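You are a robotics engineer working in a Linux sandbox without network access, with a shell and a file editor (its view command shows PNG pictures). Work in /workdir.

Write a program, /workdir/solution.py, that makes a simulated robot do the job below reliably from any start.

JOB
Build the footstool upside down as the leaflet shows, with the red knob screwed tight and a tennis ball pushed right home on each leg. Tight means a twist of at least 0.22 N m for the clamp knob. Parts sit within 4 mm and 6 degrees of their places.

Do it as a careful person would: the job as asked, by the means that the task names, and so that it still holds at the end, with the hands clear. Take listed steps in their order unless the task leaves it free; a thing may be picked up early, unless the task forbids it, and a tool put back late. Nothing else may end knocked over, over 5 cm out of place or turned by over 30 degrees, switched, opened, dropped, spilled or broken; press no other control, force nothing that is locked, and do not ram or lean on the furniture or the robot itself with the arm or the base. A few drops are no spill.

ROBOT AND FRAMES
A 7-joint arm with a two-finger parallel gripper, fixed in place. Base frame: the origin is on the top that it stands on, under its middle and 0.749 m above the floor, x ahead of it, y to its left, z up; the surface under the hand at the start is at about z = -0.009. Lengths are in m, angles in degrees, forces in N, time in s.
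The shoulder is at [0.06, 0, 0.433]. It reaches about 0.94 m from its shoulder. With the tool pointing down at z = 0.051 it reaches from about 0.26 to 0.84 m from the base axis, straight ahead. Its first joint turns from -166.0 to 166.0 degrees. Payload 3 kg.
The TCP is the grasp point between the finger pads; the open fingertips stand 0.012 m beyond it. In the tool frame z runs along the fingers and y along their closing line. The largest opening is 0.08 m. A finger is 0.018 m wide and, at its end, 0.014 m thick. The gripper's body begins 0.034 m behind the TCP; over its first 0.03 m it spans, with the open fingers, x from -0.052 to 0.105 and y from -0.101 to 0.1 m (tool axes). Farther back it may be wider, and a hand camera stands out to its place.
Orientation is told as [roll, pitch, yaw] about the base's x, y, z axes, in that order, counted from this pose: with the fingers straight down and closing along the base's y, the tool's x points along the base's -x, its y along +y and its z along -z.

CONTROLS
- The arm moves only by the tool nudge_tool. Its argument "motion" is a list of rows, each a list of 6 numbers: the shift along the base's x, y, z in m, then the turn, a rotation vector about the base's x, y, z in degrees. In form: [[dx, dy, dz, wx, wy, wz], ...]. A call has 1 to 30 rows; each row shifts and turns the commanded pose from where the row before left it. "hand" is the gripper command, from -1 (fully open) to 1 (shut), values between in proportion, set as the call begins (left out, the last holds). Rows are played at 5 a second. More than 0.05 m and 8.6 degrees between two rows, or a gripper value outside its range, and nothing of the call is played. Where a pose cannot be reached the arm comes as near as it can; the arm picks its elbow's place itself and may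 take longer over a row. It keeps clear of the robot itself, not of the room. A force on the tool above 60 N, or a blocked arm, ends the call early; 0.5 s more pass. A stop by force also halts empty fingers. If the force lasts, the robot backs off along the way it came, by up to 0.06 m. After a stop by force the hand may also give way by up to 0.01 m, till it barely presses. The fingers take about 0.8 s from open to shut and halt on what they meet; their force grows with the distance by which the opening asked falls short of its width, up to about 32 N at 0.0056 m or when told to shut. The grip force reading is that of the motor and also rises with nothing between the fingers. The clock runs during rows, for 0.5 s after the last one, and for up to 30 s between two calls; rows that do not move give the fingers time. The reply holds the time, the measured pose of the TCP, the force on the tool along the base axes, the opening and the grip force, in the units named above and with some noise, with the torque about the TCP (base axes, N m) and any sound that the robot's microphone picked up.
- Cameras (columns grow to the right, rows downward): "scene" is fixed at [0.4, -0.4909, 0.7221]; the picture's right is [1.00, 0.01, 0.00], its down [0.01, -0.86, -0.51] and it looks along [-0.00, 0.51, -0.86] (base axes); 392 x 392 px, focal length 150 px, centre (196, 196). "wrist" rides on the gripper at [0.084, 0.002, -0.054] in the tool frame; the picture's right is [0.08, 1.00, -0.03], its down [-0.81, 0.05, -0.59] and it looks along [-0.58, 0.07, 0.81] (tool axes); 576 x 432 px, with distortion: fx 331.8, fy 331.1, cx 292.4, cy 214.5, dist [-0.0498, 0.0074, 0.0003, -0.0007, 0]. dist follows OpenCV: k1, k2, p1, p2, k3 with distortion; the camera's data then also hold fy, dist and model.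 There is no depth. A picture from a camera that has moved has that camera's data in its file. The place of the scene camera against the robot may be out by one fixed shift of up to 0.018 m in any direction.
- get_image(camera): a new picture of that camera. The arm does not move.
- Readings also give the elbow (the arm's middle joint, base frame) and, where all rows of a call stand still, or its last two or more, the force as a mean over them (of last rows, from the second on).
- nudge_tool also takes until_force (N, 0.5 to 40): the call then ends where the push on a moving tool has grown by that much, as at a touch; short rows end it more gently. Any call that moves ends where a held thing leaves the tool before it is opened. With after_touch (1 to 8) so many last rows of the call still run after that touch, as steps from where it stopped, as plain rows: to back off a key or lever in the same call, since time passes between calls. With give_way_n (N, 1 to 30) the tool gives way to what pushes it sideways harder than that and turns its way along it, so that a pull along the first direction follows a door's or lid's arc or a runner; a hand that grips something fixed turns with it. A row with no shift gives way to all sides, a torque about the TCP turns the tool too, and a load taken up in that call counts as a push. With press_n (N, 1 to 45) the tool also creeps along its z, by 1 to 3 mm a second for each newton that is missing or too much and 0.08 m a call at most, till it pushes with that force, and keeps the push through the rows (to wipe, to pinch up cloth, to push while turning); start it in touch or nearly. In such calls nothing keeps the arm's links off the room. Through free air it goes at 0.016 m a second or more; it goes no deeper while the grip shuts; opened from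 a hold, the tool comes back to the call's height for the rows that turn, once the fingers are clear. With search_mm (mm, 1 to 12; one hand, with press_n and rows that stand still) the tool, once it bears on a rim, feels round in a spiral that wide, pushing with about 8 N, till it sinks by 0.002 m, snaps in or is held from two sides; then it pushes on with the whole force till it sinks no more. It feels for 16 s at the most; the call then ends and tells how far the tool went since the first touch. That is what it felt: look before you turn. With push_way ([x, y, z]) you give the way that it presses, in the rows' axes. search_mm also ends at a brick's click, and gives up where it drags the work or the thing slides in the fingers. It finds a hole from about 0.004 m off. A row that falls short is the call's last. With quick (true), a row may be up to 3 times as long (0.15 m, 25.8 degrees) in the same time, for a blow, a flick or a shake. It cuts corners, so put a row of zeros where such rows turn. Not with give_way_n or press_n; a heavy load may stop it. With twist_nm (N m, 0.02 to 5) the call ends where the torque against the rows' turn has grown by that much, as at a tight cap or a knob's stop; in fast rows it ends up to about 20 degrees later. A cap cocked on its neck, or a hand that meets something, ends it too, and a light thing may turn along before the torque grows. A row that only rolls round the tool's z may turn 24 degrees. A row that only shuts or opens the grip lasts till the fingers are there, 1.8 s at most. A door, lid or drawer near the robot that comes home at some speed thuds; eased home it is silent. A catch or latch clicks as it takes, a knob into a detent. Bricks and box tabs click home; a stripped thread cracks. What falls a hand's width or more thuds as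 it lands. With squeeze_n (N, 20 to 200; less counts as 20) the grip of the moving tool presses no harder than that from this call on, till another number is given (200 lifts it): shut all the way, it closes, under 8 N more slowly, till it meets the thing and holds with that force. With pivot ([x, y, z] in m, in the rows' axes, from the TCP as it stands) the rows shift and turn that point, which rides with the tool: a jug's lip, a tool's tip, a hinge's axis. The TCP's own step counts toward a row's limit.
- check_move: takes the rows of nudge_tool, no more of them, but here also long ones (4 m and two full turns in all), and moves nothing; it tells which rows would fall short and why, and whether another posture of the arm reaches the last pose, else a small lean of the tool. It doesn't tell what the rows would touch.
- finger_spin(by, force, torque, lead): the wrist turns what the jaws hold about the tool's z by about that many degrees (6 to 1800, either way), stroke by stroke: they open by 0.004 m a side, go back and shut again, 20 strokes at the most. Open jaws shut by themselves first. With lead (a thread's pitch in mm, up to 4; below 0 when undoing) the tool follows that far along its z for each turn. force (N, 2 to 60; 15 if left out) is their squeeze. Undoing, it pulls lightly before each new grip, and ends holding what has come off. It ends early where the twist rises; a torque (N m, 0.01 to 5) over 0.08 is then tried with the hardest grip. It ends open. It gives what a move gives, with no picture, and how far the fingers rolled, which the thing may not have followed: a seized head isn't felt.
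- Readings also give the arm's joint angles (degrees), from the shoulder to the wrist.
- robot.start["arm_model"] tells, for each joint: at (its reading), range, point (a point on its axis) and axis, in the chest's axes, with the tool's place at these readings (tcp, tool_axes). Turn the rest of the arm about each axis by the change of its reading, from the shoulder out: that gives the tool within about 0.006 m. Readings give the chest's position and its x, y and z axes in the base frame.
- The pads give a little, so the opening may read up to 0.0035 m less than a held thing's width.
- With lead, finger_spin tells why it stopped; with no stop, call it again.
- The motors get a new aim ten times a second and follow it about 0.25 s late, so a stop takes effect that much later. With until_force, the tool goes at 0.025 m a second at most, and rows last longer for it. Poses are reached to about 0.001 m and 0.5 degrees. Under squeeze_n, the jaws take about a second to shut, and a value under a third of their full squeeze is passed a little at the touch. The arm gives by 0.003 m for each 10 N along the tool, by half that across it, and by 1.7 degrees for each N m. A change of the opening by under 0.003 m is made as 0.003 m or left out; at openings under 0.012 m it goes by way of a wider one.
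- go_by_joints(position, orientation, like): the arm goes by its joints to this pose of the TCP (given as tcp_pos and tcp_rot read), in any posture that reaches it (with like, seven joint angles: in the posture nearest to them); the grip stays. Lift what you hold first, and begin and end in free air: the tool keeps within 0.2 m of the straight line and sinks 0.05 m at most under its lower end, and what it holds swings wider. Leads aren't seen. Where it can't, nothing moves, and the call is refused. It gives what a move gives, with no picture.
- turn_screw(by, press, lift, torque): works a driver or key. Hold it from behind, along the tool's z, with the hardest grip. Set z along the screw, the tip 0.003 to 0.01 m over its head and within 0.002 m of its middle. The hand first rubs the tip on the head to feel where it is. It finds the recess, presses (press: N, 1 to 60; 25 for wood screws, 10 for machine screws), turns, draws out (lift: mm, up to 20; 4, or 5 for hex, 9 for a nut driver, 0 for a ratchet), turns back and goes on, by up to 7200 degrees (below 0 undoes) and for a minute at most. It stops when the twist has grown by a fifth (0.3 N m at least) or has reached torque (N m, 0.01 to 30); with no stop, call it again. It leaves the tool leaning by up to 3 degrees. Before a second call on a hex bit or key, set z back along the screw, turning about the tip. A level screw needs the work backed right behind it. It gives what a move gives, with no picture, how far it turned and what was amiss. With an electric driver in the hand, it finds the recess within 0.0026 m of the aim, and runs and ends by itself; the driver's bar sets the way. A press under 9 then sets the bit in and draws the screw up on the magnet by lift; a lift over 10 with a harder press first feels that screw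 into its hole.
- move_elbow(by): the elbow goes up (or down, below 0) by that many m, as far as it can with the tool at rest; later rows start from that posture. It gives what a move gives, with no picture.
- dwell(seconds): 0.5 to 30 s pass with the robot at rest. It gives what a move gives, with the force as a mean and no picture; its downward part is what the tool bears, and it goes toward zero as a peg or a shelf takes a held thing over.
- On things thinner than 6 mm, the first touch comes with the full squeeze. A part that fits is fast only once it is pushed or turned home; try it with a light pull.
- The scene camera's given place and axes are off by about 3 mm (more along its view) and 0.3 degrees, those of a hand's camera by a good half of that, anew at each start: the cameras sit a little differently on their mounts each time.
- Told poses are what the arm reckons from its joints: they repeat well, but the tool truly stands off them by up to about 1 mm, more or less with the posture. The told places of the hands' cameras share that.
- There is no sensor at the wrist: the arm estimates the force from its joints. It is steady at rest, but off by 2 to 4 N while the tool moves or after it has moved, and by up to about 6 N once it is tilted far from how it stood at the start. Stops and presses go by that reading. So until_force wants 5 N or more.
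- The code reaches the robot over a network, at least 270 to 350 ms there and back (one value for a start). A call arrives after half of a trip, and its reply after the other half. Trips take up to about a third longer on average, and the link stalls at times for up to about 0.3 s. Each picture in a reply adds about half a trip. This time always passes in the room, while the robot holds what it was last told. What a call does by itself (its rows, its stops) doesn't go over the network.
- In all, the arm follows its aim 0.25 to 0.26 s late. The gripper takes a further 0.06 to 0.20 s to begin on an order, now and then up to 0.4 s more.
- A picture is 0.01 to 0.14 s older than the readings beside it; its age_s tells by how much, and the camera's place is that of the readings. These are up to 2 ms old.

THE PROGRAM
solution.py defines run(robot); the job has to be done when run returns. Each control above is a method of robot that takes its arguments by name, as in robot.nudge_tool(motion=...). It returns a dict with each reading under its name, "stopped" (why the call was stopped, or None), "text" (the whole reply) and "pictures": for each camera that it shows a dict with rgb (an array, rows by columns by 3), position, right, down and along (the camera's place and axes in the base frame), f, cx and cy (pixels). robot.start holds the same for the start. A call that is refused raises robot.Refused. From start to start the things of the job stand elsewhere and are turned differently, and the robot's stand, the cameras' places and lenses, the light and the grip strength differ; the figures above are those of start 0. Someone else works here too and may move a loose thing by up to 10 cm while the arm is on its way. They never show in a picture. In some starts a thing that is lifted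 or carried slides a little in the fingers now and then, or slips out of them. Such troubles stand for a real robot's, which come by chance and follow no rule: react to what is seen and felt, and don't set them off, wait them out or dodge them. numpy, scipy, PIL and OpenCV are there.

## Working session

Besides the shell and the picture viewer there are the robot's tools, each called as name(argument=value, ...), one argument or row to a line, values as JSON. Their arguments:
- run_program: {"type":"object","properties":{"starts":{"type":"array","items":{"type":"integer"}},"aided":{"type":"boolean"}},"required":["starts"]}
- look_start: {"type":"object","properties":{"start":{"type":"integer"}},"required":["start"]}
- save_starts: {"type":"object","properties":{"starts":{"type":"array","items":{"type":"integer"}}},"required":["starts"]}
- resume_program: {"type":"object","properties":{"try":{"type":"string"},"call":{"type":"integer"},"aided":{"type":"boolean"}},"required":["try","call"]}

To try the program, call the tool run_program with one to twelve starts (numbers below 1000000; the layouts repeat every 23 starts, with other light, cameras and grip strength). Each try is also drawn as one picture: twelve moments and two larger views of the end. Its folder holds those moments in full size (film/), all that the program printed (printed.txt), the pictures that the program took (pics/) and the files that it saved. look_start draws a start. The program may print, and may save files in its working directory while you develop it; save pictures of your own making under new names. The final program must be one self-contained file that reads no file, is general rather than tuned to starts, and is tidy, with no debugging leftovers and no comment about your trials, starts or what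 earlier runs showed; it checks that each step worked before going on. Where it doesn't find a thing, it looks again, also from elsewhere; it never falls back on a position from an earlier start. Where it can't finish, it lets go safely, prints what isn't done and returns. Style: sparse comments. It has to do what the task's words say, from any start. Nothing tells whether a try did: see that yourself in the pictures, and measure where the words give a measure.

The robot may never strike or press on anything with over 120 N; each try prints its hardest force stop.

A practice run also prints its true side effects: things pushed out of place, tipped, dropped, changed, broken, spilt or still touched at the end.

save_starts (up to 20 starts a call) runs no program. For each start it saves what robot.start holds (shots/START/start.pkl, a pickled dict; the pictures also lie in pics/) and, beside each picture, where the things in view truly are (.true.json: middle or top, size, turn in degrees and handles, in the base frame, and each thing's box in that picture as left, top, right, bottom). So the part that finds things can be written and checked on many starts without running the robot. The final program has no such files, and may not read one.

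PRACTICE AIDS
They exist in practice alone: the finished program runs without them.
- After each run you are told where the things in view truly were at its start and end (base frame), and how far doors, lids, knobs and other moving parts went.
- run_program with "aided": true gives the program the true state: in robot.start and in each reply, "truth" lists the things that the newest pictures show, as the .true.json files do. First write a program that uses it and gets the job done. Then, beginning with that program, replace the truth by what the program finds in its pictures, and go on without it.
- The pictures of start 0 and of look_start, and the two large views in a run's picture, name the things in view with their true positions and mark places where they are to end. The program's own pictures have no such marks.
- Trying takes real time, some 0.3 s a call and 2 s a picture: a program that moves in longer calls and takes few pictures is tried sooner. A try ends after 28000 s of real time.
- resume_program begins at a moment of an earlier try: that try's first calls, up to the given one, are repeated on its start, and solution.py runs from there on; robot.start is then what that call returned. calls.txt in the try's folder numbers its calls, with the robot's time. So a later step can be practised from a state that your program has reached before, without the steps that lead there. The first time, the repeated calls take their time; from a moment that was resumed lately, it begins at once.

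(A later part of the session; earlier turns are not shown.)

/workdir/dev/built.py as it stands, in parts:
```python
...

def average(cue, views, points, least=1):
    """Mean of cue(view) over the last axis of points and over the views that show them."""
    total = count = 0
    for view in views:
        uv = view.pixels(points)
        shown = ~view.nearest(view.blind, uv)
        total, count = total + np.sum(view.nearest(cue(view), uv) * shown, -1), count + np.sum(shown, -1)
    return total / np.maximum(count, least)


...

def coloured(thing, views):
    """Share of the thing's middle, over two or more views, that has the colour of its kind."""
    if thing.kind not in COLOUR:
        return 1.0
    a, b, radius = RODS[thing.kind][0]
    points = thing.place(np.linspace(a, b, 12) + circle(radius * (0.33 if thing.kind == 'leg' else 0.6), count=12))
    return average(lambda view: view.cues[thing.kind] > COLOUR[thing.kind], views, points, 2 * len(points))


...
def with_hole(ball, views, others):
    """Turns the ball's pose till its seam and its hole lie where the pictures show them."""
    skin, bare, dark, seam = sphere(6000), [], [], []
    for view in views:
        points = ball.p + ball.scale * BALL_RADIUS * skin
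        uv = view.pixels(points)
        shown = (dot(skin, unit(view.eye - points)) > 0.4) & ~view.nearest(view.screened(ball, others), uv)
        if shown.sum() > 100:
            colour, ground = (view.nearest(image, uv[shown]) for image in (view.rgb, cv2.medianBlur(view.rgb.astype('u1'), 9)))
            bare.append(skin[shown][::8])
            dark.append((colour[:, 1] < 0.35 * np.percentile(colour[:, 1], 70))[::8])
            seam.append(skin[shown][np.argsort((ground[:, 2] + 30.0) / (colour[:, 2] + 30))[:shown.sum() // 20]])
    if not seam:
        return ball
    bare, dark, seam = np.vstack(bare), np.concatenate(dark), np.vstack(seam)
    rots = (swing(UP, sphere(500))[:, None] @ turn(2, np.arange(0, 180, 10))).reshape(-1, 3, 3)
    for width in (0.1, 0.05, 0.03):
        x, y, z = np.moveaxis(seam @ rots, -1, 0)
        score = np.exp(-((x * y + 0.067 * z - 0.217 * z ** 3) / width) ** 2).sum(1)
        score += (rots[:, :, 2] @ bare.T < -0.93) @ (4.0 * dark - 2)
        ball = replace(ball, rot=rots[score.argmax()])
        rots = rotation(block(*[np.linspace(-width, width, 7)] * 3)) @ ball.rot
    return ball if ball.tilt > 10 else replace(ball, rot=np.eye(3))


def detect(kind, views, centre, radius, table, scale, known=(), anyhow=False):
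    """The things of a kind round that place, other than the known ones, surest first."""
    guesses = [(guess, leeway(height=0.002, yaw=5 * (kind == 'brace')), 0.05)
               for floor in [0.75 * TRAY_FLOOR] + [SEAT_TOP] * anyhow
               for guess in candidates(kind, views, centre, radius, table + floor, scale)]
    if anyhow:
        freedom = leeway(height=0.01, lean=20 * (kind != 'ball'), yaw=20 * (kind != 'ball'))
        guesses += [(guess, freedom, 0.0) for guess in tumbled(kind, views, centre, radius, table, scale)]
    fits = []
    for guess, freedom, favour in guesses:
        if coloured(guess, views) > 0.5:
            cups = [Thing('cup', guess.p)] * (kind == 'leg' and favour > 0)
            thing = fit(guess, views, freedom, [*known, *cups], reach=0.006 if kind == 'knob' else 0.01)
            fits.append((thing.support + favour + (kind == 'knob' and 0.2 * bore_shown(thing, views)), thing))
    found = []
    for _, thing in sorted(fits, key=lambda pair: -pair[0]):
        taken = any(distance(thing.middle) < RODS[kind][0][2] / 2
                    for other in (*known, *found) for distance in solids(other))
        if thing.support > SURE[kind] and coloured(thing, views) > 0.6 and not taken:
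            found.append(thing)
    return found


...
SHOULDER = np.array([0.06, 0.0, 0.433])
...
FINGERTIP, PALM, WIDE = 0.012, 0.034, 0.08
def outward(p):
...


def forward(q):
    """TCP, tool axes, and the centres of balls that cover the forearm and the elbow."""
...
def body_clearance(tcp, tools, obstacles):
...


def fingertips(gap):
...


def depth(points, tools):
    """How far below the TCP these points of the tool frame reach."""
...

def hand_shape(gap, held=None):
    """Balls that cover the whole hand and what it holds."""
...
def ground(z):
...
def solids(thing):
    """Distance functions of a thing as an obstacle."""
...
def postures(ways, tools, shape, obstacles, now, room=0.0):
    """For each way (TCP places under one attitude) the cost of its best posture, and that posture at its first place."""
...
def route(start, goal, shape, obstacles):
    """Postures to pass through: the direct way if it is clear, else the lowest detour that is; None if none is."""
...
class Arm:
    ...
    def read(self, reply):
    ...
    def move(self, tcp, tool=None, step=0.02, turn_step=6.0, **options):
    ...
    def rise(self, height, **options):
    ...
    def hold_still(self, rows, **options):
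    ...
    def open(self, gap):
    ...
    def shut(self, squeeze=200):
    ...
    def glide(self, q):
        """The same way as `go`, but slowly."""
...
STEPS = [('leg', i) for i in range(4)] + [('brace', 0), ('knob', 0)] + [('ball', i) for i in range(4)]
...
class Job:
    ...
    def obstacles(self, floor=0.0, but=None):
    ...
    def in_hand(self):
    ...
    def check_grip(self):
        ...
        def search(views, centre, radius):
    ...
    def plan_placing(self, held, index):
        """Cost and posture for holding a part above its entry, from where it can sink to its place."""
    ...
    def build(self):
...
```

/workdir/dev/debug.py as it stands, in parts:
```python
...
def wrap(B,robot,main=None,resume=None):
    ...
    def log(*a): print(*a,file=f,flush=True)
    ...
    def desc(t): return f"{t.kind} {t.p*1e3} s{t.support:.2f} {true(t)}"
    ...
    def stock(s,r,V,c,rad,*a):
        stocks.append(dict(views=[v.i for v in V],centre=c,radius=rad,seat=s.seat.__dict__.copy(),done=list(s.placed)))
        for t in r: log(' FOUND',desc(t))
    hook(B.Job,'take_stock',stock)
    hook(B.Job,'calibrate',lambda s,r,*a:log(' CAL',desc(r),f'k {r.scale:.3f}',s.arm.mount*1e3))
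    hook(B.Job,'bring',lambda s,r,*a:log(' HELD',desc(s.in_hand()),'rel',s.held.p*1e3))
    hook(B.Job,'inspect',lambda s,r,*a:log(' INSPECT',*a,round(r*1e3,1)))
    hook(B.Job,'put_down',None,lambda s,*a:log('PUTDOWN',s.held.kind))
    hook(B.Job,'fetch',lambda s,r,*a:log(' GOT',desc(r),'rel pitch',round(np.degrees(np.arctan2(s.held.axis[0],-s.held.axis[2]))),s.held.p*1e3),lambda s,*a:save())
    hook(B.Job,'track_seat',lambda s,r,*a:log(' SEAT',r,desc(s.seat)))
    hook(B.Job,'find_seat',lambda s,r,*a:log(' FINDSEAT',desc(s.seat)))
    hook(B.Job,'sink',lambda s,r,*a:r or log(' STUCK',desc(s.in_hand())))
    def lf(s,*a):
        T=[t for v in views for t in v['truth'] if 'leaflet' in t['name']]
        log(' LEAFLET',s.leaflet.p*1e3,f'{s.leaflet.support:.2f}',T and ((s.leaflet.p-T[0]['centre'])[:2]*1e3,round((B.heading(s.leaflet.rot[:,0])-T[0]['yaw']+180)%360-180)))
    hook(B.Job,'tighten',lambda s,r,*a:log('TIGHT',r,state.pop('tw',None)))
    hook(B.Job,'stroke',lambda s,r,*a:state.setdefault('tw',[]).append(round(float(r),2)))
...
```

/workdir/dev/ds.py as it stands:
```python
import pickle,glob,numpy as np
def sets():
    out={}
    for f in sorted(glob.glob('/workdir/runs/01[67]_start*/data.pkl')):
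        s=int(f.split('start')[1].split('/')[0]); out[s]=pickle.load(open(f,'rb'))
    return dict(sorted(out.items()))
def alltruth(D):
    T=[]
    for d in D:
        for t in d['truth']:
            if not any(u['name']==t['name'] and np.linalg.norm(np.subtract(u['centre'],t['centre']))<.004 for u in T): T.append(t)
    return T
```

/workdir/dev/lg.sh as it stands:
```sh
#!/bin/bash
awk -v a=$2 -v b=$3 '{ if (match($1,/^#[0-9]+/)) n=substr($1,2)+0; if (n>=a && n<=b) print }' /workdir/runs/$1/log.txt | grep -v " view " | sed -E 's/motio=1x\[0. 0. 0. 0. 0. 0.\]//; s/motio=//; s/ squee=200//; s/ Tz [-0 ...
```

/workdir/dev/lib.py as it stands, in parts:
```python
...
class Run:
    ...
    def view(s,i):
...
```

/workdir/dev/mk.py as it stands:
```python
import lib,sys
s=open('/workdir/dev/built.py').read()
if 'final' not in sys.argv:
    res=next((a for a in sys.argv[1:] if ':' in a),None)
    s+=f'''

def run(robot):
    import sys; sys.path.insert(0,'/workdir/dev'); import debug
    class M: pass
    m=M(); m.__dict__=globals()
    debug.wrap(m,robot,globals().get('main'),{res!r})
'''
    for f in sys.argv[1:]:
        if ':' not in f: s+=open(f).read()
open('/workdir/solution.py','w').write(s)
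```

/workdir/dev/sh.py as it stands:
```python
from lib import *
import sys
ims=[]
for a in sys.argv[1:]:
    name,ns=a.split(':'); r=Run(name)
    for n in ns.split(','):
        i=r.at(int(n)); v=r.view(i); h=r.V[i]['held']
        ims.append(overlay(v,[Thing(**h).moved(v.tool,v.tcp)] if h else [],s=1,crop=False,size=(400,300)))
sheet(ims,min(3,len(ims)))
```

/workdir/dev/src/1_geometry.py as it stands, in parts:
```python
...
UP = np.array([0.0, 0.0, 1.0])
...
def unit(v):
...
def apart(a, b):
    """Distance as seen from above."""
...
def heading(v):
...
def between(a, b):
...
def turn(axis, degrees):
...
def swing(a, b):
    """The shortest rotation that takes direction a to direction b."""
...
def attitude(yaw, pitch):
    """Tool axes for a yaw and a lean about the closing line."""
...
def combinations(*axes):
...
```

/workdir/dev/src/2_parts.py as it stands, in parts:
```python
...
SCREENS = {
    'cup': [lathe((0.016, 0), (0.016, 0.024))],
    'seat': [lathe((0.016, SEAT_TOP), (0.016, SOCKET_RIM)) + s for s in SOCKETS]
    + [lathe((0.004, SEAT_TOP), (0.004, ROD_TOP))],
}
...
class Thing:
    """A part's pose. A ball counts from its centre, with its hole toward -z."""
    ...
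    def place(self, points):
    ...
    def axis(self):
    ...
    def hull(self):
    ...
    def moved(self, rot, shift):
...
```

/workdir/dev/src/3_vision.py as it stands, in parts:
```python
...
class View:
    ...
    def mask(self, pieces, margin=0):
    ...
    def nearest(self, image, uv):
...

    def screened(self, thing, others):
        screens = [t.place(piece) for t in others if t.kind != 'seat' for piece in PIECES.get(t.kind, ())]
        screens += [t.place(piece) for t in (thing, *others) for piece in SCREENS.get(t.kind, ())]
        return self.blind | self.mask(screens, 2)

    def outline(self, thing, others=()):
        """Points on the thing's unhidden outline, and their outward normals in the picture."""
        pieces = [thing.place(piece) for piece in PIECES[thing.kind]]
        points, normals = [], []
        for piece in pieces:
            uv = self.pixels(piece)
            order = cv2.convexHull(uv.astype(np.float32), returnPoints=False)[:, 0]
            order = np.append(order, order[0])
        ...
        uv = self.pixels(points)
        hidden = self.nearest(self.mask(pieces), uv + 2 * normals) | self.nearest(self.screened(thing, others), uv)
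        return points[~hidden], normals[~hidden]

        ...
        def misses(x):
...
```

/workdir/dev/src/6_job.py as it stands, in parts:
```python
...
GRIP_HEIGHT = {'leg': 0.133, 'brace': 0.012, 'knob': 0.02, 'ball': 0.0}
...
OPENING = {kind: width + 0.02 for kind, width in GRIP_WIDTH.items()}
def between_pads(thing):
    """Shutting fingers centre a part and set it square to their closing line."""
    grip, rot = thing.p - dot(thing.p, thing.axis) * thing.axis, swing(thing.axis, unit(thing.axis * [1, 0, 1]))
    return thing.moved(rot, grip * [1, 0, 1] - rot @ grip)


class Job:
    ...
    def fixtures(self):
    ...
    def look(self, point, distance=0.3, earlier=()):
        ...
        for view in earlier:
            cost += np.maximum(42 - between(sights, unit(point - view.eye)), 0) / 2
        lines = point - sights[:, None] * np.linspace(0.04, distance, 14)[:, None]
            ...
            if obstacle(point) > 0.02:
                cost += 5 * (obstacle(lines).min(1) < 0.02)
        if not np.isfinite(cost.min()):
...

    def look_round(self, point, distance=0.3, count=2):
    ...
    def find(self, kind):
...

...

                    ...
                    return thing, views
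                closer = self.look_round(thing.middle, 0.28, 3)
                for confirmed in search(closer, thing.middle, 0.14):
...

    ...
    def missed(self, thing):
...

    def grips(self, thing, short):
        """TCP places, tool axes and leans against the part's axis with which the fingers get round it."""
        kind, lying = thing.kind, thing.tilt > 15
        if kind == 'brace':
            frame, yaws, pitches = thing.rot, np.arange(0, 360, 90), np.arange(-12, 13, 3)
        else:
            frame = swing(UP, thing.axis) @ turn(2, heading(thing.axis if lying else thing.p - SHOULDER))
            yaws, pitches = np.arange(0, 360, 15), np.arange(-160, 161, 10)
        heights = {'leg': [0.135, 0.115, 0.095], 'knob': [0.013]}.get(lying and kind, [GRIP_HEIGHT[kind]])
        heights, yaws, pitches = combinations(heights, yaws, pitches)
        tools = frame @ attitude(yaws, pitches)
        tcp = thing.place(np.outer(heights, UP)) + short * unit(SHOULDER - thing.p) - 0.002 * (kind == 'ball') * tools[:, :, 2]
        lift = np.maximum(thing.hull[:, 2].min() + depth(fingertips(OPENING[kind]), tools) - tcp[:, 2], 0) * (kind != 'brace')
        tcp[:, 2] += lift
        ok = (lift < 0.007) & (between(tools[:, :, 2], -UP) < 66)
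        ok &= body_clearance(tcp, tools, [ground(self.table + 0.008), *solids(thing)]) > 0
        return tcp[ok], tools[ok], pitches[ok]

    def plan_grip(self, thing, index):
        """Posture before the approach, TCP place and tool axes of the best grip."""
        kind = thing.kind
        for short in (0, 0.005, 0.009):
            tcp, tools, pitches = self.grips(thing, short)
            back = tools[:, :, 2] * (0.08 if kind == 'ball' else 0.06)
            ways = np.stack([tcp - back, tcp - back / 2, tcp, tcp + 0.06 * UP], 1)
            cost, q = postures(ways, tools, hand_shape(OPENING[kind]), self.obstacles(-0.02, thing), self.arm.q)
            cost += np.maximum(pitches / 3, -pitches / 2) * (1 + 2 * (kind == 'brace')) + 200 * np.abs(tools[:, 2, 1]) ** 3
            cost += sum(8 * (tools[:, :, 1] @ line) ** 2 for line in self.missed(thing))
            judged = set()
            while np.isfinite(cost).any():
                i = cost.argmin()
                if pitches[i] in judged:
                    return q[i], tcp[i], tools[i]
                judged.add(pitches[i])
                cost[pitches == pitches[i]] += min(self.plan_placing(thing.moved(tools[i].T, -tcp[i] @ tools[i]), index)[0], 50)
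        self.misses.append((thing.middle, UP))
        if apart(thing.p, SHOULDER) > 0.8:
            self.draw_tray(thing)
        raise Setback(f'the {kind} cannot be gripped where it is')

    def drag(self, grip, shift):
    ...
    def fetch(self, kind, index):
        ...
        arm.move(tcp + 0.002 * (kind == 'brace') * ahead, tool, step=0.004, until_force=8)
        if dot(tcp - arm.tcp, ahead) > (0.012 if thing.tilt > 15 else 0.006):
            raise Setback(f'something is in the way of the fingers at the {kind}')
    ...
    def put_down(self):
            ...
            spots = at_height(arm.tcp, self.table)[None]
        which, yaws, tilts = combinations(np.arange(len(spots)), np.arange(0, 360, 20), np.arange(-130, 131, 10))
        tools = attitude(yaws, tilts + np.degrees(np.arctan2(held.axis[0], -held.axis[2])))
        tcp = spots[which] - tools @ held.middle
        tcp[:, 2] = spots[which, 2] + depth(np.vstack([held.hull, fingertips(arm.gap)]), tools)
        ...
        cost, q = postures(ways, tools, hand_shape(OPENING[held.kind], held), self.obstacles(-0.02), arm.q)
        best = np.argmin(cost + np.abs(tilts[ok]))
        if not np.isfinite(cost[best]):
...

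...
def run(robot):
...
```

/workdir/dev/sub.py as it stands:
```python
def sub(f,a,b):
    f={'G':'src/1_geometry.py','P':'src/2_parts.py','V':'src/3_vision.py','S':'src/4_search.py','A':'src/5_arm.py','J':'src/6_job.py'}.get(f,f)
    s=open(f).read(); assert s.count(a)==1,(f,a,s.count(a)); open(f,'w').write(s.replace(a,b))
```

```bash
cd /workdir/dev && ./lg.sh 028_start19 1 95 100 | cut -d'>' -f1,2 | sed -E 's/\] \[.*//' | head -24; grep -E "CAL|LEAF" ../runs/028_start19/log.txt | cut -c1-60
```

```text
 #2 nudge 3x[0. 0. 105.3 ] -> [455.1 166.3 430.2
 #3 go_by [60 -24 1 131 0 80 11] -> [249.3 351.3 505.8
 #4 go_by [100 -28 0 122 0 100 0] -> [-0.7 343.6 584.5
 #6 go_by [85 -5 0 115 0 70 0] -> [106.3 529.9 494.3
 #7 go_by [85 2 0 59 0 154 0] -> [90.1 342.9 784. 
 #8 go_by [85 -15 0 115 0 115 0] -> [90.1 342.5 553.7
 #10 go_by [83 2 2 59 0 154 0] -> [91.3 342.6 784. 
 #11 go_by [85 -5 0 115 0 70 -1] -> [107.4 529.6 494.2
 #12 go_by [60 -5 0 115 0 70 0] -> [325.4 461.4 493.9
 #13 go_by [60 -8 0 65 0 137 0] -> [234.1 302.5 814.7
 #14 go_by [60 -28 0 122 0 100 0] -> [234. 302.1 583.7
 #16 go_by [59 -8 1 65 0 137 0] -> [234.5 302.2 813.1
 #17 go_by [60 -5 0 115 0 70 -1] -> [326.1 460.8 494.1
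 #18 go_by [51 -5 0 115 0 70 0] -> [394.9 413.2 494. 
 #19 go_by [51 2 0 59 0 154 0] -> [276.7 266.9 783.7
 #20 go_by [51 -15 0 115 0 115 0] -> [276.4 267. 554.3
 #22 go_by [54 2 -3 59 0 154 0] -> [276.9 267.2 784.6
 #23 go_by [51 -5 0 115 0 70 0] -> [394.7 413.1 494.5
 #24 go_by [20 -5 0 115 0 70 0] -> [559.5 182.6 494.3
 #25 go_by [20 -8 0 65 0 137 0] -> [387.4 119.4 814.2
 #26 go_by [20 -28 0 122 0 100 0] -> [387.7 119.3 583.8
 #28 go_by [20 -8 0 65 0 137 0] -> [387.6 119.4 813.8
 #29 go_by [20 -5 0 115 0 70 0] -> [560.1 181.5 493.5
 #30 go_by [17 -5 0 115 0 70 0] -> [569.2 155.3 494. 
 CAL seat [503.2 165.   -5. ] s1.00 no truth k 0.993 [-0.6  
 CAL seat [610.3 226.6  -3.8] s0.71 no truth k 0.993 [-0.6  
 CAL seat [503.4 165.2  -5.4] s1.00 no truth k 0.994 [-0.6  
 LEAFLET [870.2 269.8  -5.4] 0.27 []
 CAL seat [504.6 166.   -8.3] s1.00 err [ 0.6 -1.   0.5] too
```

```bash
cd /workdir/dev && python3 - <<'E'
from sub import sub
sub('A',"""        return [(0.3 * len(way) + 30 * forward(way[-1])[0][2] ** 2 + sum(map(crowding, way, way[1:])) / 4, way) for way in ways]
""","""        heights = [forward(np.array(way))[0][:, 2].max() for way in ways]
        return [(0.3 * len(way) + 30 * z * z + sum(map(crowding, way, way[1:])) / 4, way) for way, z in zip(ways, heights)]
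""")
sub('J',"arm.load > (20 if arm.snapped else 47) or arm.rise(-min(0.004, (52 - arm.load) / 4500), step=0.002)","arm.load > (15 if arm.snapped else 50) or arm.rise(-min(0.006, (56 - arm.load) / 3500), step=0.003)")
E
cat > x3.py <<'E'


def main(job):
    arm = job.arm
    rng = np.random.default_rng(int(abs(arm.tcp[0]) * 1e6))
    todo = [('leg', int(rng.integers(4))), ('brace', 0), ('knob', 0), ('ball', 0), ('ball', 2), ('ball', 3)]
    if job.state['n']:
        todo = [s for s in todo if STEPS.index(s) > len(job.done)]
    bring = job.bring

    def slipping(index):
        step = (job.held.kind, index)
        if step in todo:
            todo.remove(step)
            q = job.plan_placing(job.held, index)[1]
            stops = [arm.q] + route(arm.q, q, hand_shape(arm.gap, job.held), job.obstacles(0.015))
            f = rng.uniform(0, 0.6) * (len(stops) - 1)
            for s in stops[1:int(f) + 1]:
                arm.glide(s)
            arm.glide(stops[int(f)] + (f % 1) * (stops[int(f) + 1] - stops[int(f)]))
            job.log('DROP', step, job.in_hand().middle * 1e3)
            arm.move(arm.tcp + [*rng.uniform(-0.012, 0.012, 2), 0.01], turn(1, rng.uniform(-8, 8)) @ arm.tool)
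            arm.move(arm.tcp + [*rng.uniform(-0.02, 0.02, 2), 0.02], turn(1, rng.uniform(-10, 10)) @ arm.tool, step=0.009, hand=float(1 - 2 * min(arm.gap + 0.008, WIDE) / WIDE))
            arm.hold_still(5)
            arm.shut()
            job.check_grip()
        bring(index)

    type(job).bring = lambda self, index: slipping(index)
    job.build()
E
python3 mk.py x3.py
```

```text
(no output)
```

run_program(
  starts=[16,17,20,22],
  aided=true,
)

```text
start 16: the program ran to its end; ended at 1540 s after 629 calls; force stops 0; side effects: none; picture: runs/029_start16/film.png
truly, at the start (base frame, m): footstool leg middle [0.749, -0.047, 0.076], turned -103.0 degrees; footstool leg middle [0.412, 0.588, 0.076], turned -90.0 degrees; footstool leg middle [0.695, 0.03, 0.076], turned -71.0 degrees; footstool leg middle [0.4, 0.655, 0.076], turned -35.0 degrees; cross brace middle [0.542, 0.604, 0.007], turned -178.0 degrees; tennis ball middle [0.81, 0.011, 0.029], turned 92.0 degrees; tennis ball middle [0.761, 0.094, 0.029], turned -36.0 degrees; tennis ball middle [0.9, -0.032, 0.026], turned -176.0 degrees; tennis ball middle [0.844, 0.143, 0.029], turned -179.0 degrees; clamp knob middle [0.409, 0.528, 0.01], turned 94.0 degrees; brace tray middle [0.507, 0.606, 0.009], turned 101.0 degrees
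truly, at the end (base frame, m): footstool leg middle [0.577, 0.346, 0.096], turned -139.0 degrees; footstool leg middle [0.704, 0.222, 0.096], turned -87.0 degrees; cross brace middle [0.641, 0.284, 0.108], turned -180.0 degrees; tennis ball middle [0.577, 0.346, 0.149], turned 163.0 degrees; tennis ball middle [0.703, 0.348, 0.149], turned 5.0 degrees; tennis ball middle [0.579, 0.221, 0.149], turned 13.0 degrees; tennis ball middle [0.614, 0.66, 0.03], turned -59.0 degrees; brace tray middle [0.514, 0.614, 0.009], turned 101.0 degrees

start 17: the program ran to its end; ended at 940 s after 458 calls; force stops 0; side effects: fs knob was dropped, not set down; picture: runs/029_start17/film.png
truly, at the start (base frame, m): footstool leg middle [0.625, 0.354, 0.072], turned -125.0 degrees; footstool leg middle [0.016, 0.685, 0.072], turned -32.0 degrees; footstool leg middle [0.568, 0.388, 0.072], turned -32.0 degrees; footstool leg middle [-0.032, 0.73, 0.072], turned 95.0 degrees; cross brace middle [0.098, 0.771, 0.004], turned -40.0 degrees; tennis ball middle [0.65, 0.432, 0.026], turned 143.0 degrees; tennis ball middle [0.569, 0.481, 0.026], turned -92.0 degrees; tennis ball middle [0.698, 0.513, 0.026], turned -68.0 degrees; tennis ball middle [0.617, 0.562, 0.026], turned 147.0 degrees; clamp knob middle [0.047, 0.638, 0.008], turned -45.0 degrees; footstool leaflet middle [0.491, 0.255, 0.119], turned 148.0 degrees
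truly, at the end (base frame, m): footstool leg middle [0.268, 0.628, 0.091], turned -122.0 degrees; footstool leg middle [0.336, 0.526, 0.091], turned -48.0 degrees; footstool leg middle [0.37, 0.696, 0.091], turned 31.0 degrees; footstool leg middle [0.438, 0.594, 0.091], turned 28.0 degrees; cross brace middle [0.353, 0.611, 0.103], turned -57.0 degrees; tennis ball middle [0.65, 0.432, 0.026], turned 143.0 degrees; tennis ball middle [0.569, 0.481, 0.026], turned -92.0 degrees; tennis ball middle [0.698, 0.513, 0.026], turned -68.0 degrees; tennis ball middle [0.617, 0.562, 0.026], turned 147.0 degrees; clamp knob middle [0.301, 0.62, 0.116], turned -110.0 degrees

start 20: the program ran to its end; ended at 912 s after 373 calls; force stops 0; side effects: none; picture: runs/029_start20/film.png
truly, at the start (base frame, m): footstool leg middle [0.32, 0.535, 0.079], turned -68.0 degrees; footstool leg middle [0.42, -0.128, 0.079], turned 115.0 degrees; footstool leg middle [0.331, 0.467, 0.079], turned -85.0 degrees; footstool leg middle [0.438, -0.194, 0.079], turned -127.0 degrees; cross brace middle [0.299, -0.174, 0.008], turned -159.0 degrees; tennis ball middle [0.24, 0.502, 0.03], turned -150.0 degrees; tennis ball middle [0.256, 0.405, 0.03], turned 34.0 degrees; tennis ball middle [0.143, 0.486, 0.03], turned 1.0 degrees; tennis ball middle [0.159, 0.389, 0.03], turned 80.0 degrees; clamp knob middle [0.4, -0.052, 0.011], turned 63.0 degrees; footstool leaflet middle [0.476, 0.508, 0.123], turned -80.0 degrees; tennis ball tray middle [0.233, 0.451, 0.01], turned -81.0 degrees; footstool seat middle [0.29, 0.172, 0.063], turned -103.0 degrees
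truly, at the end (base frame, m): footstool leg middle [0.391, 0.241, 0.098], turned -60.0 degrees; footstool leg middle [0.266, 0.267, 0.098], turned 173.0 degrees; footstool leg middle [0.364, 0.116, 0.098], turned -88.0 degrees; footstool leg middle [0.24, 0.142, 0.098], turned 66.0 degrees; cross brace middle [0.315, 0.192, 0.111], turned -102.0 degrees; tennis ball middle [0.24, 0.502, 0.03], turned -150.0 degrees; tennis ball middle [0.256, 0.405, 0.03], turned 34.0 degrees; tennis ball middle [0.143, 0.486, 0.03], turned 1.0 degrees; tennis ball middle [0.159, 0.389, 0.03], turned 80.0 degrees; clamp knob middle [0.333, 0.147, 0.031], turned -30.0 degrees; footstool seat middle [0.315, 0.191, 0.063], turned -102.0 degrees; footstool leaflet middle [0.476, 0.508, 0.123], turned -80.0 degrees; brace tray middle [0.325, -0.155, 0.01], turned -74.0 degrees

start 22: the program ran to its end; ended at 1545 s after 654 calls; force stops 0; side effects: none; picture: runs/029_start22/film.png
truly, at the start (base frame, m): footstool leg middle [0.771, 0.136, 0.076], turned 14.0 degrees; footstool leg middle [0.284, 0.573, 0.076], turned 153.0 degrees; footstool leg middle [0.719, 0.178, 0.076], turned 86.0 degrees; footstool leg middle [0.231, 0.647, 0.076], turned 50.0 degrees; cross brace middle [0.382, 0.692, 0.007], turned 38.0 degrees; tennis ball middle [0.806, 0.211, 0.029], turned -25.0 degrees; tennis ball middle [0.732, 0.27, 0.029], turned -79.0 degrees; tennis ball middle [0.865, 0.286, 0.029], turned 29.0 degrees; tennis ball middle [0.791, 0.345, 0.029], turned 22.0 degrees; clamp knob middle [0.323, 0.534, 0.011], turned -162.0 degrees; footstool leaflet middle [0.595, 0.061, 0.126], turned 133.0 degrees; footstool seat middle [0.554, 0.433, 0.061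], turned 130.0 degrees; tennis ball tray middle [0.778, 0.252, 0.01], turned 142.0 degrees
truly, at the end (base frame, m): footstool leg middle [0.639, 0.422, 0.094], turned 64.0 degrees; footstool leg middle [0.543, 0.343, 0.094], turned 86.0 degrees; cross brace middle [0.552, 0.43, 0.107], turned 39.0 degrees; tennis ball middle [0.561, 0.517, 0.147], turned -29.0 degrees; tennis ball middle [0.718, 0.421, 0.025], turned -117.0 degrees; tennis ball middle [0.596, 0.233, 0.026], turned -180.0 degrees; tennis ball middle [0.465, 0.438, 0.147], turned 64.0 degrees; clamp knob middle [0.552, 0.43, 0.125], turned -74.0 degrees; footstool leaflet middle [0.595, 0.06, 0.126], turned 133.0 degrees; footstool seat middle [0.552, 0.43, 0.061], turned 129.0 degrees; tennis ball tray middle [0.78, 0.249, 0.01], turned 142.0 degrees
```

```bash
cd /workdir/dev && cat > ev.py <<'E'
import sys,re,glob
for f in sorted(glob.glob(f'/workdir/runs/{sys.argv[1]}*/log.txt')):
    out=[]; n=0
    for l in open(f):
        m=re.match(r'  #(\d+)',l)
        if m: n=m[1]
        s=None
        if l.startswith('DROP'): s='DROP '+re.sub(r"[(),']|\.\d*",'',' '.join(l.split()[1:]))
        elif l.startswith('PUTDOWN'): s='putdown'
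        elif l.startswith('PRINT'): s=l[6:].replace('Setback: ','').strip()[:70]
        elif l.startswith('TIGHT'): s=l.strip()
        elif l.startswith(' GOT'):
            m=re.search(r'GOT (\w+) .* tilt ([\d.]+)/(\d+) .* rel pitch (-?\d+)',l) or re.search(r'GOT (\w+) .*()() rel pitch (-?\d+)',l)
            if abs(int(m[4]))>10 or float(m[2] or 0)>5 or int(m[3] or 0)>5: s=f'got {m[1]} tilt {m[2]}/{m[3]} pitch {m[4]}'
        elif 'STUCK' in l: s='stuck'
        elif 'FINDSEAT' in l: s='findseat'
        elif 'left the tool' in l: s='REAL SLIP'
        elif 'passed its limit' in l: s='FORCE '+re.search(r'at (\d+) N',l)[1]
        elif 'blocked' in l: s='BLOCKED'
        elif 'short by' in l: s='short'
        elif 'Error' in l: s=l.strip()[:150]
        if s and 'slipped' not in s:
            if out and out[-1][1]==s: out[-1][2]+=1
            else: out.append([n,s,1])
    print('==',f[14:-8],'; '.join(f"#{n} {s}{f' x{c}'*(c>1)}" for n,s,c in out))
E
python3 ev.py 029
```

```text
== 029_start16 #90 DROP leg 2 [703 68 146]; #152 DROP brace 0 [642 427 212]; #176 got brace tilt 11.8/12 pitch 0; #204 DROP knob 0 [469 494 109 ]; #223 the knob has been moved.; #242 got knob tilt 179.9/180 pitch 161; #242 putdown; #267 got knob tilt 91.0/90 pitch 71; #267 putdown; #367 TIGHT True [0.16, 0.37, 0.53]; #379 DROP ball 0 [763 94 189]; #451 got ball tilt 0.0/0 pitch 20; #454 DROP ball 2 [725 202 235]; #481 got ball tilt 99.9/0 pitch 130; #481 putdown; #488 REAL SLIP; #506 the ball cannot be gripped where it is.; #518 got ball tilt 0.0/0 pitch 40; #550 the ball cannot be gripped where it is. x8; #629 Not done: ball 4.
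== 029_start17 #141 DROP brace 0 [156 752 168]; #181 DROP knob 0 [330 620 262]; #222 the knob is nowhere to be seen. x7; #458 Not done: knob, ball 1, ball 2, ball 3, ball 4.
== 029_start20 #53 findseat; #89 got leg tilt 0.2/0 pitch 30; #90 DROP leg 1 [ 440 -131 149]; #118 got leg tilt 95.9/96 pitch -50; #127 findseat x2; #237 DROP brace 0 [ 342 -114 202]; #260 got brace tilt 7.9/8 pitch -3; #288 DROP knob 0 [373 135 242 ]; #304 the knob cannot be gripped where it is. x7; #373 Not done: knob, ball 1, ball 2, ball 3, ball 4.
== 029_start22 #132 DROP brace 0 [411 673 96]; #171 DROP knob 0 [331 539 83]; #194 got knob tilt 178.8/180 pitch 160; #194 putdown; #219 got knob tilt 89.0/90 pitch 80; #219 putdown; #242 got knob tilt 32.6/35 pitch 30; #242 putdown; #267 stuck x5; #296 putdown; #302 the knob did not go on.; #369 TIGHT True [0.33, 0.48]; #382 DROP ball 0 [668 393 220]; #397 something is in the way of the fingers at the ball.; #435 got ball tilt 0.0/0 pitch 20; #472 got ball tilt 0.0/0 pitch 40; #476 DROP ball 2 [607 314 213]; #492 the ball cannot be gripped where it is.; #545 the ball is nowhere to be seen.; #598 the ball cannot be gripped where it is.; #607 something is in the way of the fingers at the ball.; #631 the ball cannot be gripped where it is.; #640 something is in the way of the fingers at the ball.; #652 the ball cannot be gripped where it is.; #654 Not done: ball 3, ball 4.
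```

```bash
cd /workdir/dev && ./lg.sh 029_start16 459 506 130 | grep -E "FOUND|PRINT|GOT|left"; ./lg.sh 029_start16 540 560 130 | grep -E "FOUND|PRINT"; echo; ./lg.sh 029_start22 250 270 130 | grep -E "FOUND|PRINT|GOT|STUCK|HELD|SEAT|hand=1"; ./lg.sh 029_start22 386 410 130 | grep -E "FOUND|PRINT|GOT|until"; ./lg.sh 029_start22 480 610 130 | grep -E "FOUND|PRINT|GOT|until"; python3 sh.py 029_start16:470,472,475 029_start22:394,604,490
```

```text
 FOUND ball [896.2 21.8 26.1] s0.78 tool [1.2 -2.4 4.1] tilt 97.0/98
 FOUND ball [914. -44.7 11.1] s0.55 tool [11.5 -4.8 13.7] tilt 18.4/2
 FOUND ball [894.8 21.7 30.6] s0.75 tool [-1.2 -0.5 0.1] tilt 99.9/98
 FOUND ball [903.1 -39.3 24.1] s0.59 tool [-0.9 -0.5 0.9] tilt 0.0/2
 GOT ball [895.1 21.4 30.2] s0.80 tool [17.8 -52.4 -30.4] tilt 99.9/0
 #488 nudge 14x[0. 0. -170. ] -> [393.7 528.3 125.5] [6.4 68.7 164.4] F [-0.3 0.7 -0.5] gap 41.3 row 10: the held thing left the t
PRINT Setback: the ball slipped out of the fingers.
 FOUND ball [615. 662.6 27.1] s0.95 tool [-0.1 2.4 3.4] tilt 108.5/107
 FOUND ball [613.2 662.2 29.4] s0.87 tool [0.1 -3.5 0.3] tilt 72.3/107
PRINT Setback: the ball cannot be gripped where it is.
 FOUND ball [614. 661.7 28.5] s0.92 tool [0.2 0.9 2. ] tilt 108.4/107
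 FOUND ball [613.2 662.3 29.7] s0.86 tool [0.2 -3.6 -0. ] tilt 72.3/107
PRINT Setback: the ball cannot be gripped where it is.
 FOUND ball [613.3 661.8 28.9] s0.90 tool [0.6 0.9 1.4] tilt 108.4/107

 FOUND knob [381.5 691.7 -0.5] s1.00 tool [0.6 0.1 0.6] tilt 0.0/0
 #257 nudge hand=1.0 -> [381.8 691.2 20. ] [-0.2 0. 65. ] F [0.2 -0.5 0.7] gap 30.7 
 GOT knob [381.4 691.9 -0.1] s0.99 tool [-0.5 1.1 65.3] tilt 0.0/0
 SEAT True seat [554.4 433.3 -4.2] s1.00 tool [-0.5 0. 0. ] tilt 0.0/0
 HELD knob [554.5 433.1 156.8] s0.99 tool [-1. 0.6 -4.6] tilt 0.2/0
 STUCK knob [554.8 433.5 125.1] s0.99 tool [-0.1 0.5 -3.9] tilt 0.1/0
PRINT Setback: the ball slipped out of the fingers.
 FOUND ball [717.7 421.7 24.1] s0.93 tool [0.1 -0.8 -0.4] tilt 0.0/0
 FOUND ball [791.6 344.7 27.5] s0.73 tool [-0. -0.8 0.2] tilt 0.0/0
 #397 nudge 21x[-8.3 26.2 -75.6 ] until=8 -> [718.4 418.1 33.3] [0. 20. -72.2] F [-0.9 1.2 2.5] gap 80.0 row 21: 
PRINT Setback: something is in the way of the fingers at the ball.
 FOUND ball [866. 285.8 27.5] s0.91 tool [-0.7 0.4 0.2] tilt 0.0/0
 FOUND ball [806.7 211.5 27.7] s0.90 tool [-0.8 -0.3 0. ] tilt 0.0/0
 FOUND ball [791.9 344.7 27.2] s0.84 tool [-0.5 0.5 0.5] tilt 0.0/0
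 #406 nudge 21x[0. 0. -80.4 ] until=8 -> [806.6 211.7 30.5] [0.2 0. 46.1] F [1.2 1.1 0.6] gap 80.0 
 GOT ball [806.5 211.4 27.6] s0.81 tool [-0.1 0.4 66.1] tilt 0.0/0
PRINT Setback: the ball slipped out of the fingers.
 FOUND ball [717.7 421.6 24.2] s0.96 tool [-0.4 -0.5 -0.5] tilt 0.0/0
 FOUND ball [593.7 233.3 33.6] s0.55 tool [-1.4 0.5 -6.7] tilt 130.9/128
 FOUND ball [597.5 233.1 29.7] s0.64 tool [-1. 2.4 -2.9] tilt 120.1/128
PRINT Setback: the ball cannot be gripped where it is.
 FOUND ball [595.1 234.3 30.1] s0.63 tool [-0.6 0.3 -3.3] tilt 127.1/128
 FOUND ball [717.7 421.1 24.7] s0.98 tool [-0.2 -0.3 -1. ] tilt 0.0/0
 FOUND ball [715.2 419.8 26.9] s1.00 tool [0.2 -3.9 -2.8] tilt 63.5/0
 FOUND ball [595.9 233.8 26.9] s0.85 tool [0.2 0.8 -0.1] tilt 125.8/128
PRINT Setback: the ball is nowhere to be seen.
 FOUND ball [596.5 233.8 30.2] s0.53 tool [-0.3 -1.4 -3.4] tilt 130.1/128
 FOUND ball [717.6 421.3 24.4] s0.97 tool [-0.2 -0.4 -0.7] tilt 0.0/0
 FOUND ball [715.8 420.1 26.8] s0.98 tool [1.1 -2.7 -2.9] tilt 17.1/0
 FOUND ball [589.3 230.2 41.8] s0.66 tool [6.3 -6.2 -13.9] tilt 130.6/128
 FOUND ball [595.5 233.7 27.6] s0.88 tool [0.2 0.1 -0.8] tilt 128.4/128
PRINT Setback: the ball cannot be gripped where it is.
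 FOUND ball [717.9 421.4 24.1] s0.97 tool [-0.1 0.4 -0.4] tilt 0.0/0
 #607 nudge 21x[-8.4 26.3 -75.8 ] until=8 -> [719. 419.6 33.1] [-0.3 19.9 -72.4] F [1.4 -0.2 1.8] gap 80.0 row 21: 
PRINT Setback: something is in the way of the fingers at the ball.
```

View /workdir/tmp/a.png

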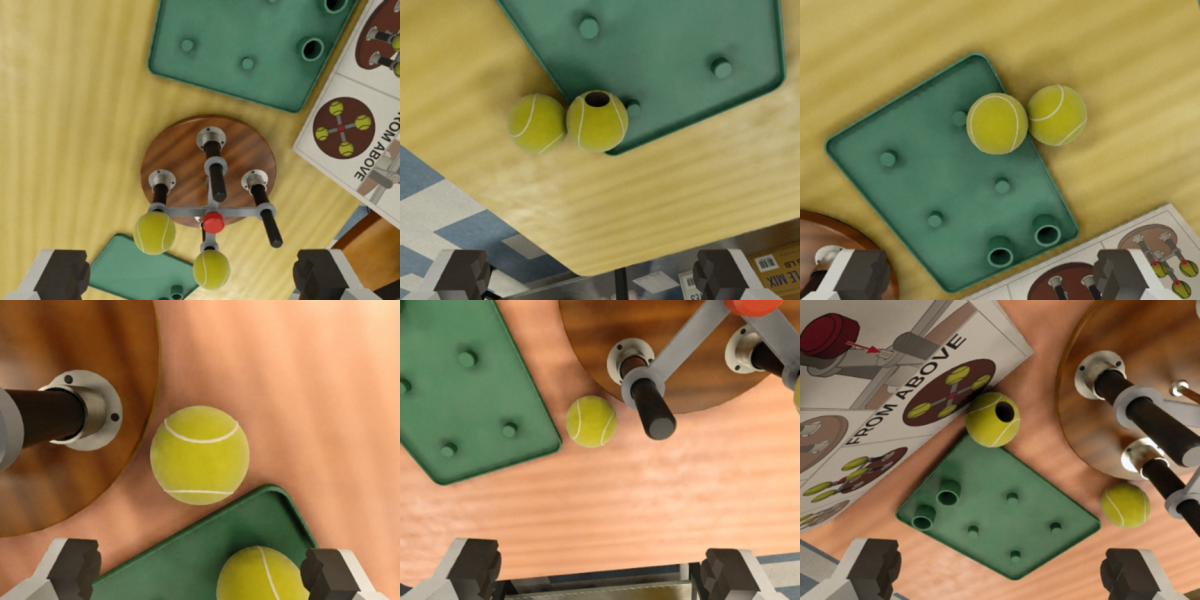

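```bash
cd /workdir/dev && python3 - <<'E'
from sub import sub
s=open('src/6_job.py').read()
a=s.index('    def grips('); b=s.index('        self.misses.append((thing.middle, UP))')
s=s[:a]+'''    def grips(self, thing, short):
        """TCP places and tool axes with which the fingers get round a part."""
        kind, lying = thing.kind, thing.tilt > 15
        frame, yaws, pitches = turn(2, heading(outward(thing.p))), np.arange(0, 360, 15), np.arange(-160, 161, 10)
        heights = [GRIP_HEIGHT[kind]]
        if kind == 'brace':
            frame, yaws, pitches = thing.rot, np.arange(0, 360, 90), np.arange(-12, 13, 3)
        elif lying and kind != 'ball':
            frame = swing(UP, thing.axis) @ turn(2, heading(thing.axis))
            heights = [0.135, 0.115, 0.095] if kind == 'leg' else [0.013]
        heights, yaws, pitches = combinations(heights, yaws, pitches)
        tools = frame @ attitude(yaws, pitches)
        tcp = thing.place(np.outer(heights, UP)) + short * unit(SHOULDER - thing.p) - 0.002 * (kind == 'ball') * tools[:, :, 2]
        lift = np.maximum(thing.hull[:, 2].min() + depth(fingertips(OPENING[kind]), tools) - tcp[:, 2], 0) * (kind != 'brace')
        tcp[:, 2] += lift
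        ok = (lift < 0.007) & (between(tools[:, :, 2], -UP) < 66)
        ok &= np.abs(tools[:, :, 1] @ thing.axis) < 0.85
        ok &= body_clearance(tcp, tools, [ground(self.table + 0.008), *solids(thing)]) > 0
        return tcp[ok], tools[ok]

    def plan_grip(self, thing, index):
        """Posture before the approach, TCP place and tool axes of the best grip."""
        kind = thing.kind
        for short in (0, 0.005, 0.009):
            tcp, tools = self.grips(thing, short)
            back = tools[:, :, 2] * (0.08 if kind == 'ball' else 0.06)
            ways = np.stack([tcp - back, tcp - back / 2, tcp, tcp + 0.06 * UP], 1)
            cost, q = postures(ways, tools, hand_shape(OPENING[kind]), self.obstacles(-0.02, thing), self.arm.q)
            axes = thing.axis @ tools
            cost += between(axes, -UP) * np.where(axes[:, 0] < 0, 0.5, 0.3) * (3 if kind == 'brace' else 1)
            cost += 200 * np.abs(tools[:, 2, 1]) ** 3 + sum(8 * (tools[:, :, 1] @ line) ** 2 for line in self.missed(thing))
            judged = np.zeros(len(cost), bool)
            while np.isfinite(cost).any():
                i = cost.argmin()
                if judged[i]:
                    return q[i], tcp[i], tools[i]
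                alike = ~judged & (between(axes, axes[i]) < 2)
                cost[alike] += min(self.plan_placing(thing.moved(tools[i].T, -tcp[i] @ tools[i]), index)[0], 50)
                judged |= alike
'''+s[b:]
open('src/6_job.py','w').write(s)
sub('J','''    grip, rot = thing.p - dot''','''    if thing.kind == 'ball':
        return replace(thing, p=thing.p * [1, 0, 1])
    grip, rot = thing.p - dot''')
sub('J','''        which, yaws, tilts = combinations(np.arange(len(spots)), np.arange(0, 360, 20), np.arange(-130, 131, 10))
        tools = attitude(yaws, tilts + np.degrees(np.arctan2(held.axis[0], -held.axis[2])))
''','''        which, yaws, pitches = combinations(np.arange(len(spots)), np.arange(0, 360, 20), np.arange(-100, 91, 10))
        tools = attitude(yaws, pitches + np.degrees(np.arctan2(held.axis[0], -held.axis[2])) % 10)
''')
sub('J',"np.argmin(cost + np.abs(tilts[ok]))","np.argmin(cost + between(tools @ held.axis, UP) + 100 * np.abs(apart(tcp, SHOULDER) - 0.5) ** 2)")
sub('J',"(0.012 if thing.tilt > 15 else 0.006)","{'leg': 0.012, 'ball': 0.009}.get(kind, 0.006)")
sub('J',"closer = self.look_round(thing.middle, 0.28, 3)","closer = self.look_round(thing.middle, 0.28, 3) + views[:count or 0]")
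sub('J',"np.maximum(42 - between(sights","np.maximum(36 + 8 * len(earlier) - between(sights")
sub('J',"cost += 5 * (obstacle(lines).min(1) < 0.02)","cost += 8 * (obstacle(lines).min(1) < 0.02)")
sub('S',"def average(cue, views, points, least=1):","def average(cue, views, points, least=1, screens=()):")
sub('S',"""        shown = ~view.nearest(view.blind, uv)
        total, count = total""","""        shown = ~view.nearest(view.screened(screens), uv)
        total, count = total""")
sub('S',"def coloured(thing, views):","def coloured(thing, views, screens):")
sub('S',"views, points, 2 * len(points))","views, points, 2 * len(points), screens)")
sub('S',"coloured(guess, views)","coloured(guess, views, known)")
sub('S',"coloured(thing, views) >","coloured(thing, views, known) >")
sub('S',"view.screened(ball, others)","view.screened(others)")
sub('V',"def screened(self, thing, others):","def screened(self, things):")
sub('V',"for t in others if t.kind != 'seat' for piece","for t in things if t.kind != 'seat' for piece")
sub('V',"for t in (thing, *others) for piece in SCREENS","for t in things for piece in SCREENS")
sub('V',"""        hidden = self.nearest(self.mask(pieces), uv + 2 * normals) | self.nearest(self.screened(thing, others), uv)
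""","""        hidden = self.nearest(self.screened([*others] + [thing] * (thing.kind == 'seat')), uv)
        hidden |= self.nearest(self.mask(pieces), uv + 2 * normals)
""")
sub('debug.py',"log(' GOT',desc(r),","log(' GOT',desc(r),")
E
python3 - <<'E'
import cProfile,pstats
from lib import *
r=Run('029_start22'); st=r.D['stocks'][-1]
seat=Thing(**st['seat']); j=Job.__new__(Job); j.seat=seat; j.leaflet=r.leaflet; j.placed=st['done']
V=[r.view(i) for i in st['views']]
cProfile.run("F=detect('ball',V,st['centre'],st['radius'],seat.p[2],seat.scale,j.fixtures(),True)",'/tmp/p')
pstats.Stats('/tmp/p').sort_stats('cumtime').print_stats(8)
E
grep STEP ../runs/029_start22/log.txt | tail -1
```

```text
Mon Jan  4 23:54:51 2027    /tmp/p

         399296 function calls (399288 primitive calls) in 2.184 seconds

   Ordered by: cumulative time
   List reduced from 227 to 8 due to restriction <8>

   ncalls  tottime  percall  cumtime  percall filename:lineno(function)
        1    0.000    0.000    2.184    2.184 {built-in method builtins.exec}
        1    0.000    0.000    2.184    2.184 <string>:1(<module>)
        1    0.001    0.001    2.184    2.184 /workdir/dev/built.py:516(detect)
      153    0.019    0.000    1.345    0.009 /workdir/dev/built.py:245(screened)
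      246    0.072    0.000    1.276    0.005 /workdir/dev/built.py:215(mask)
        5    0.019    0.004    1.159    0.232 /workdir/dev/built.py:291(fit)
    15012    0.707    0.000    1.099    0.000 /workdir/dev/built.py:206(pixels)
       90    0.020    0.000    0.960    0.011 /workdir/dev/built.py:250(outline)


STEP ball 2 at #641 cpu 205
```

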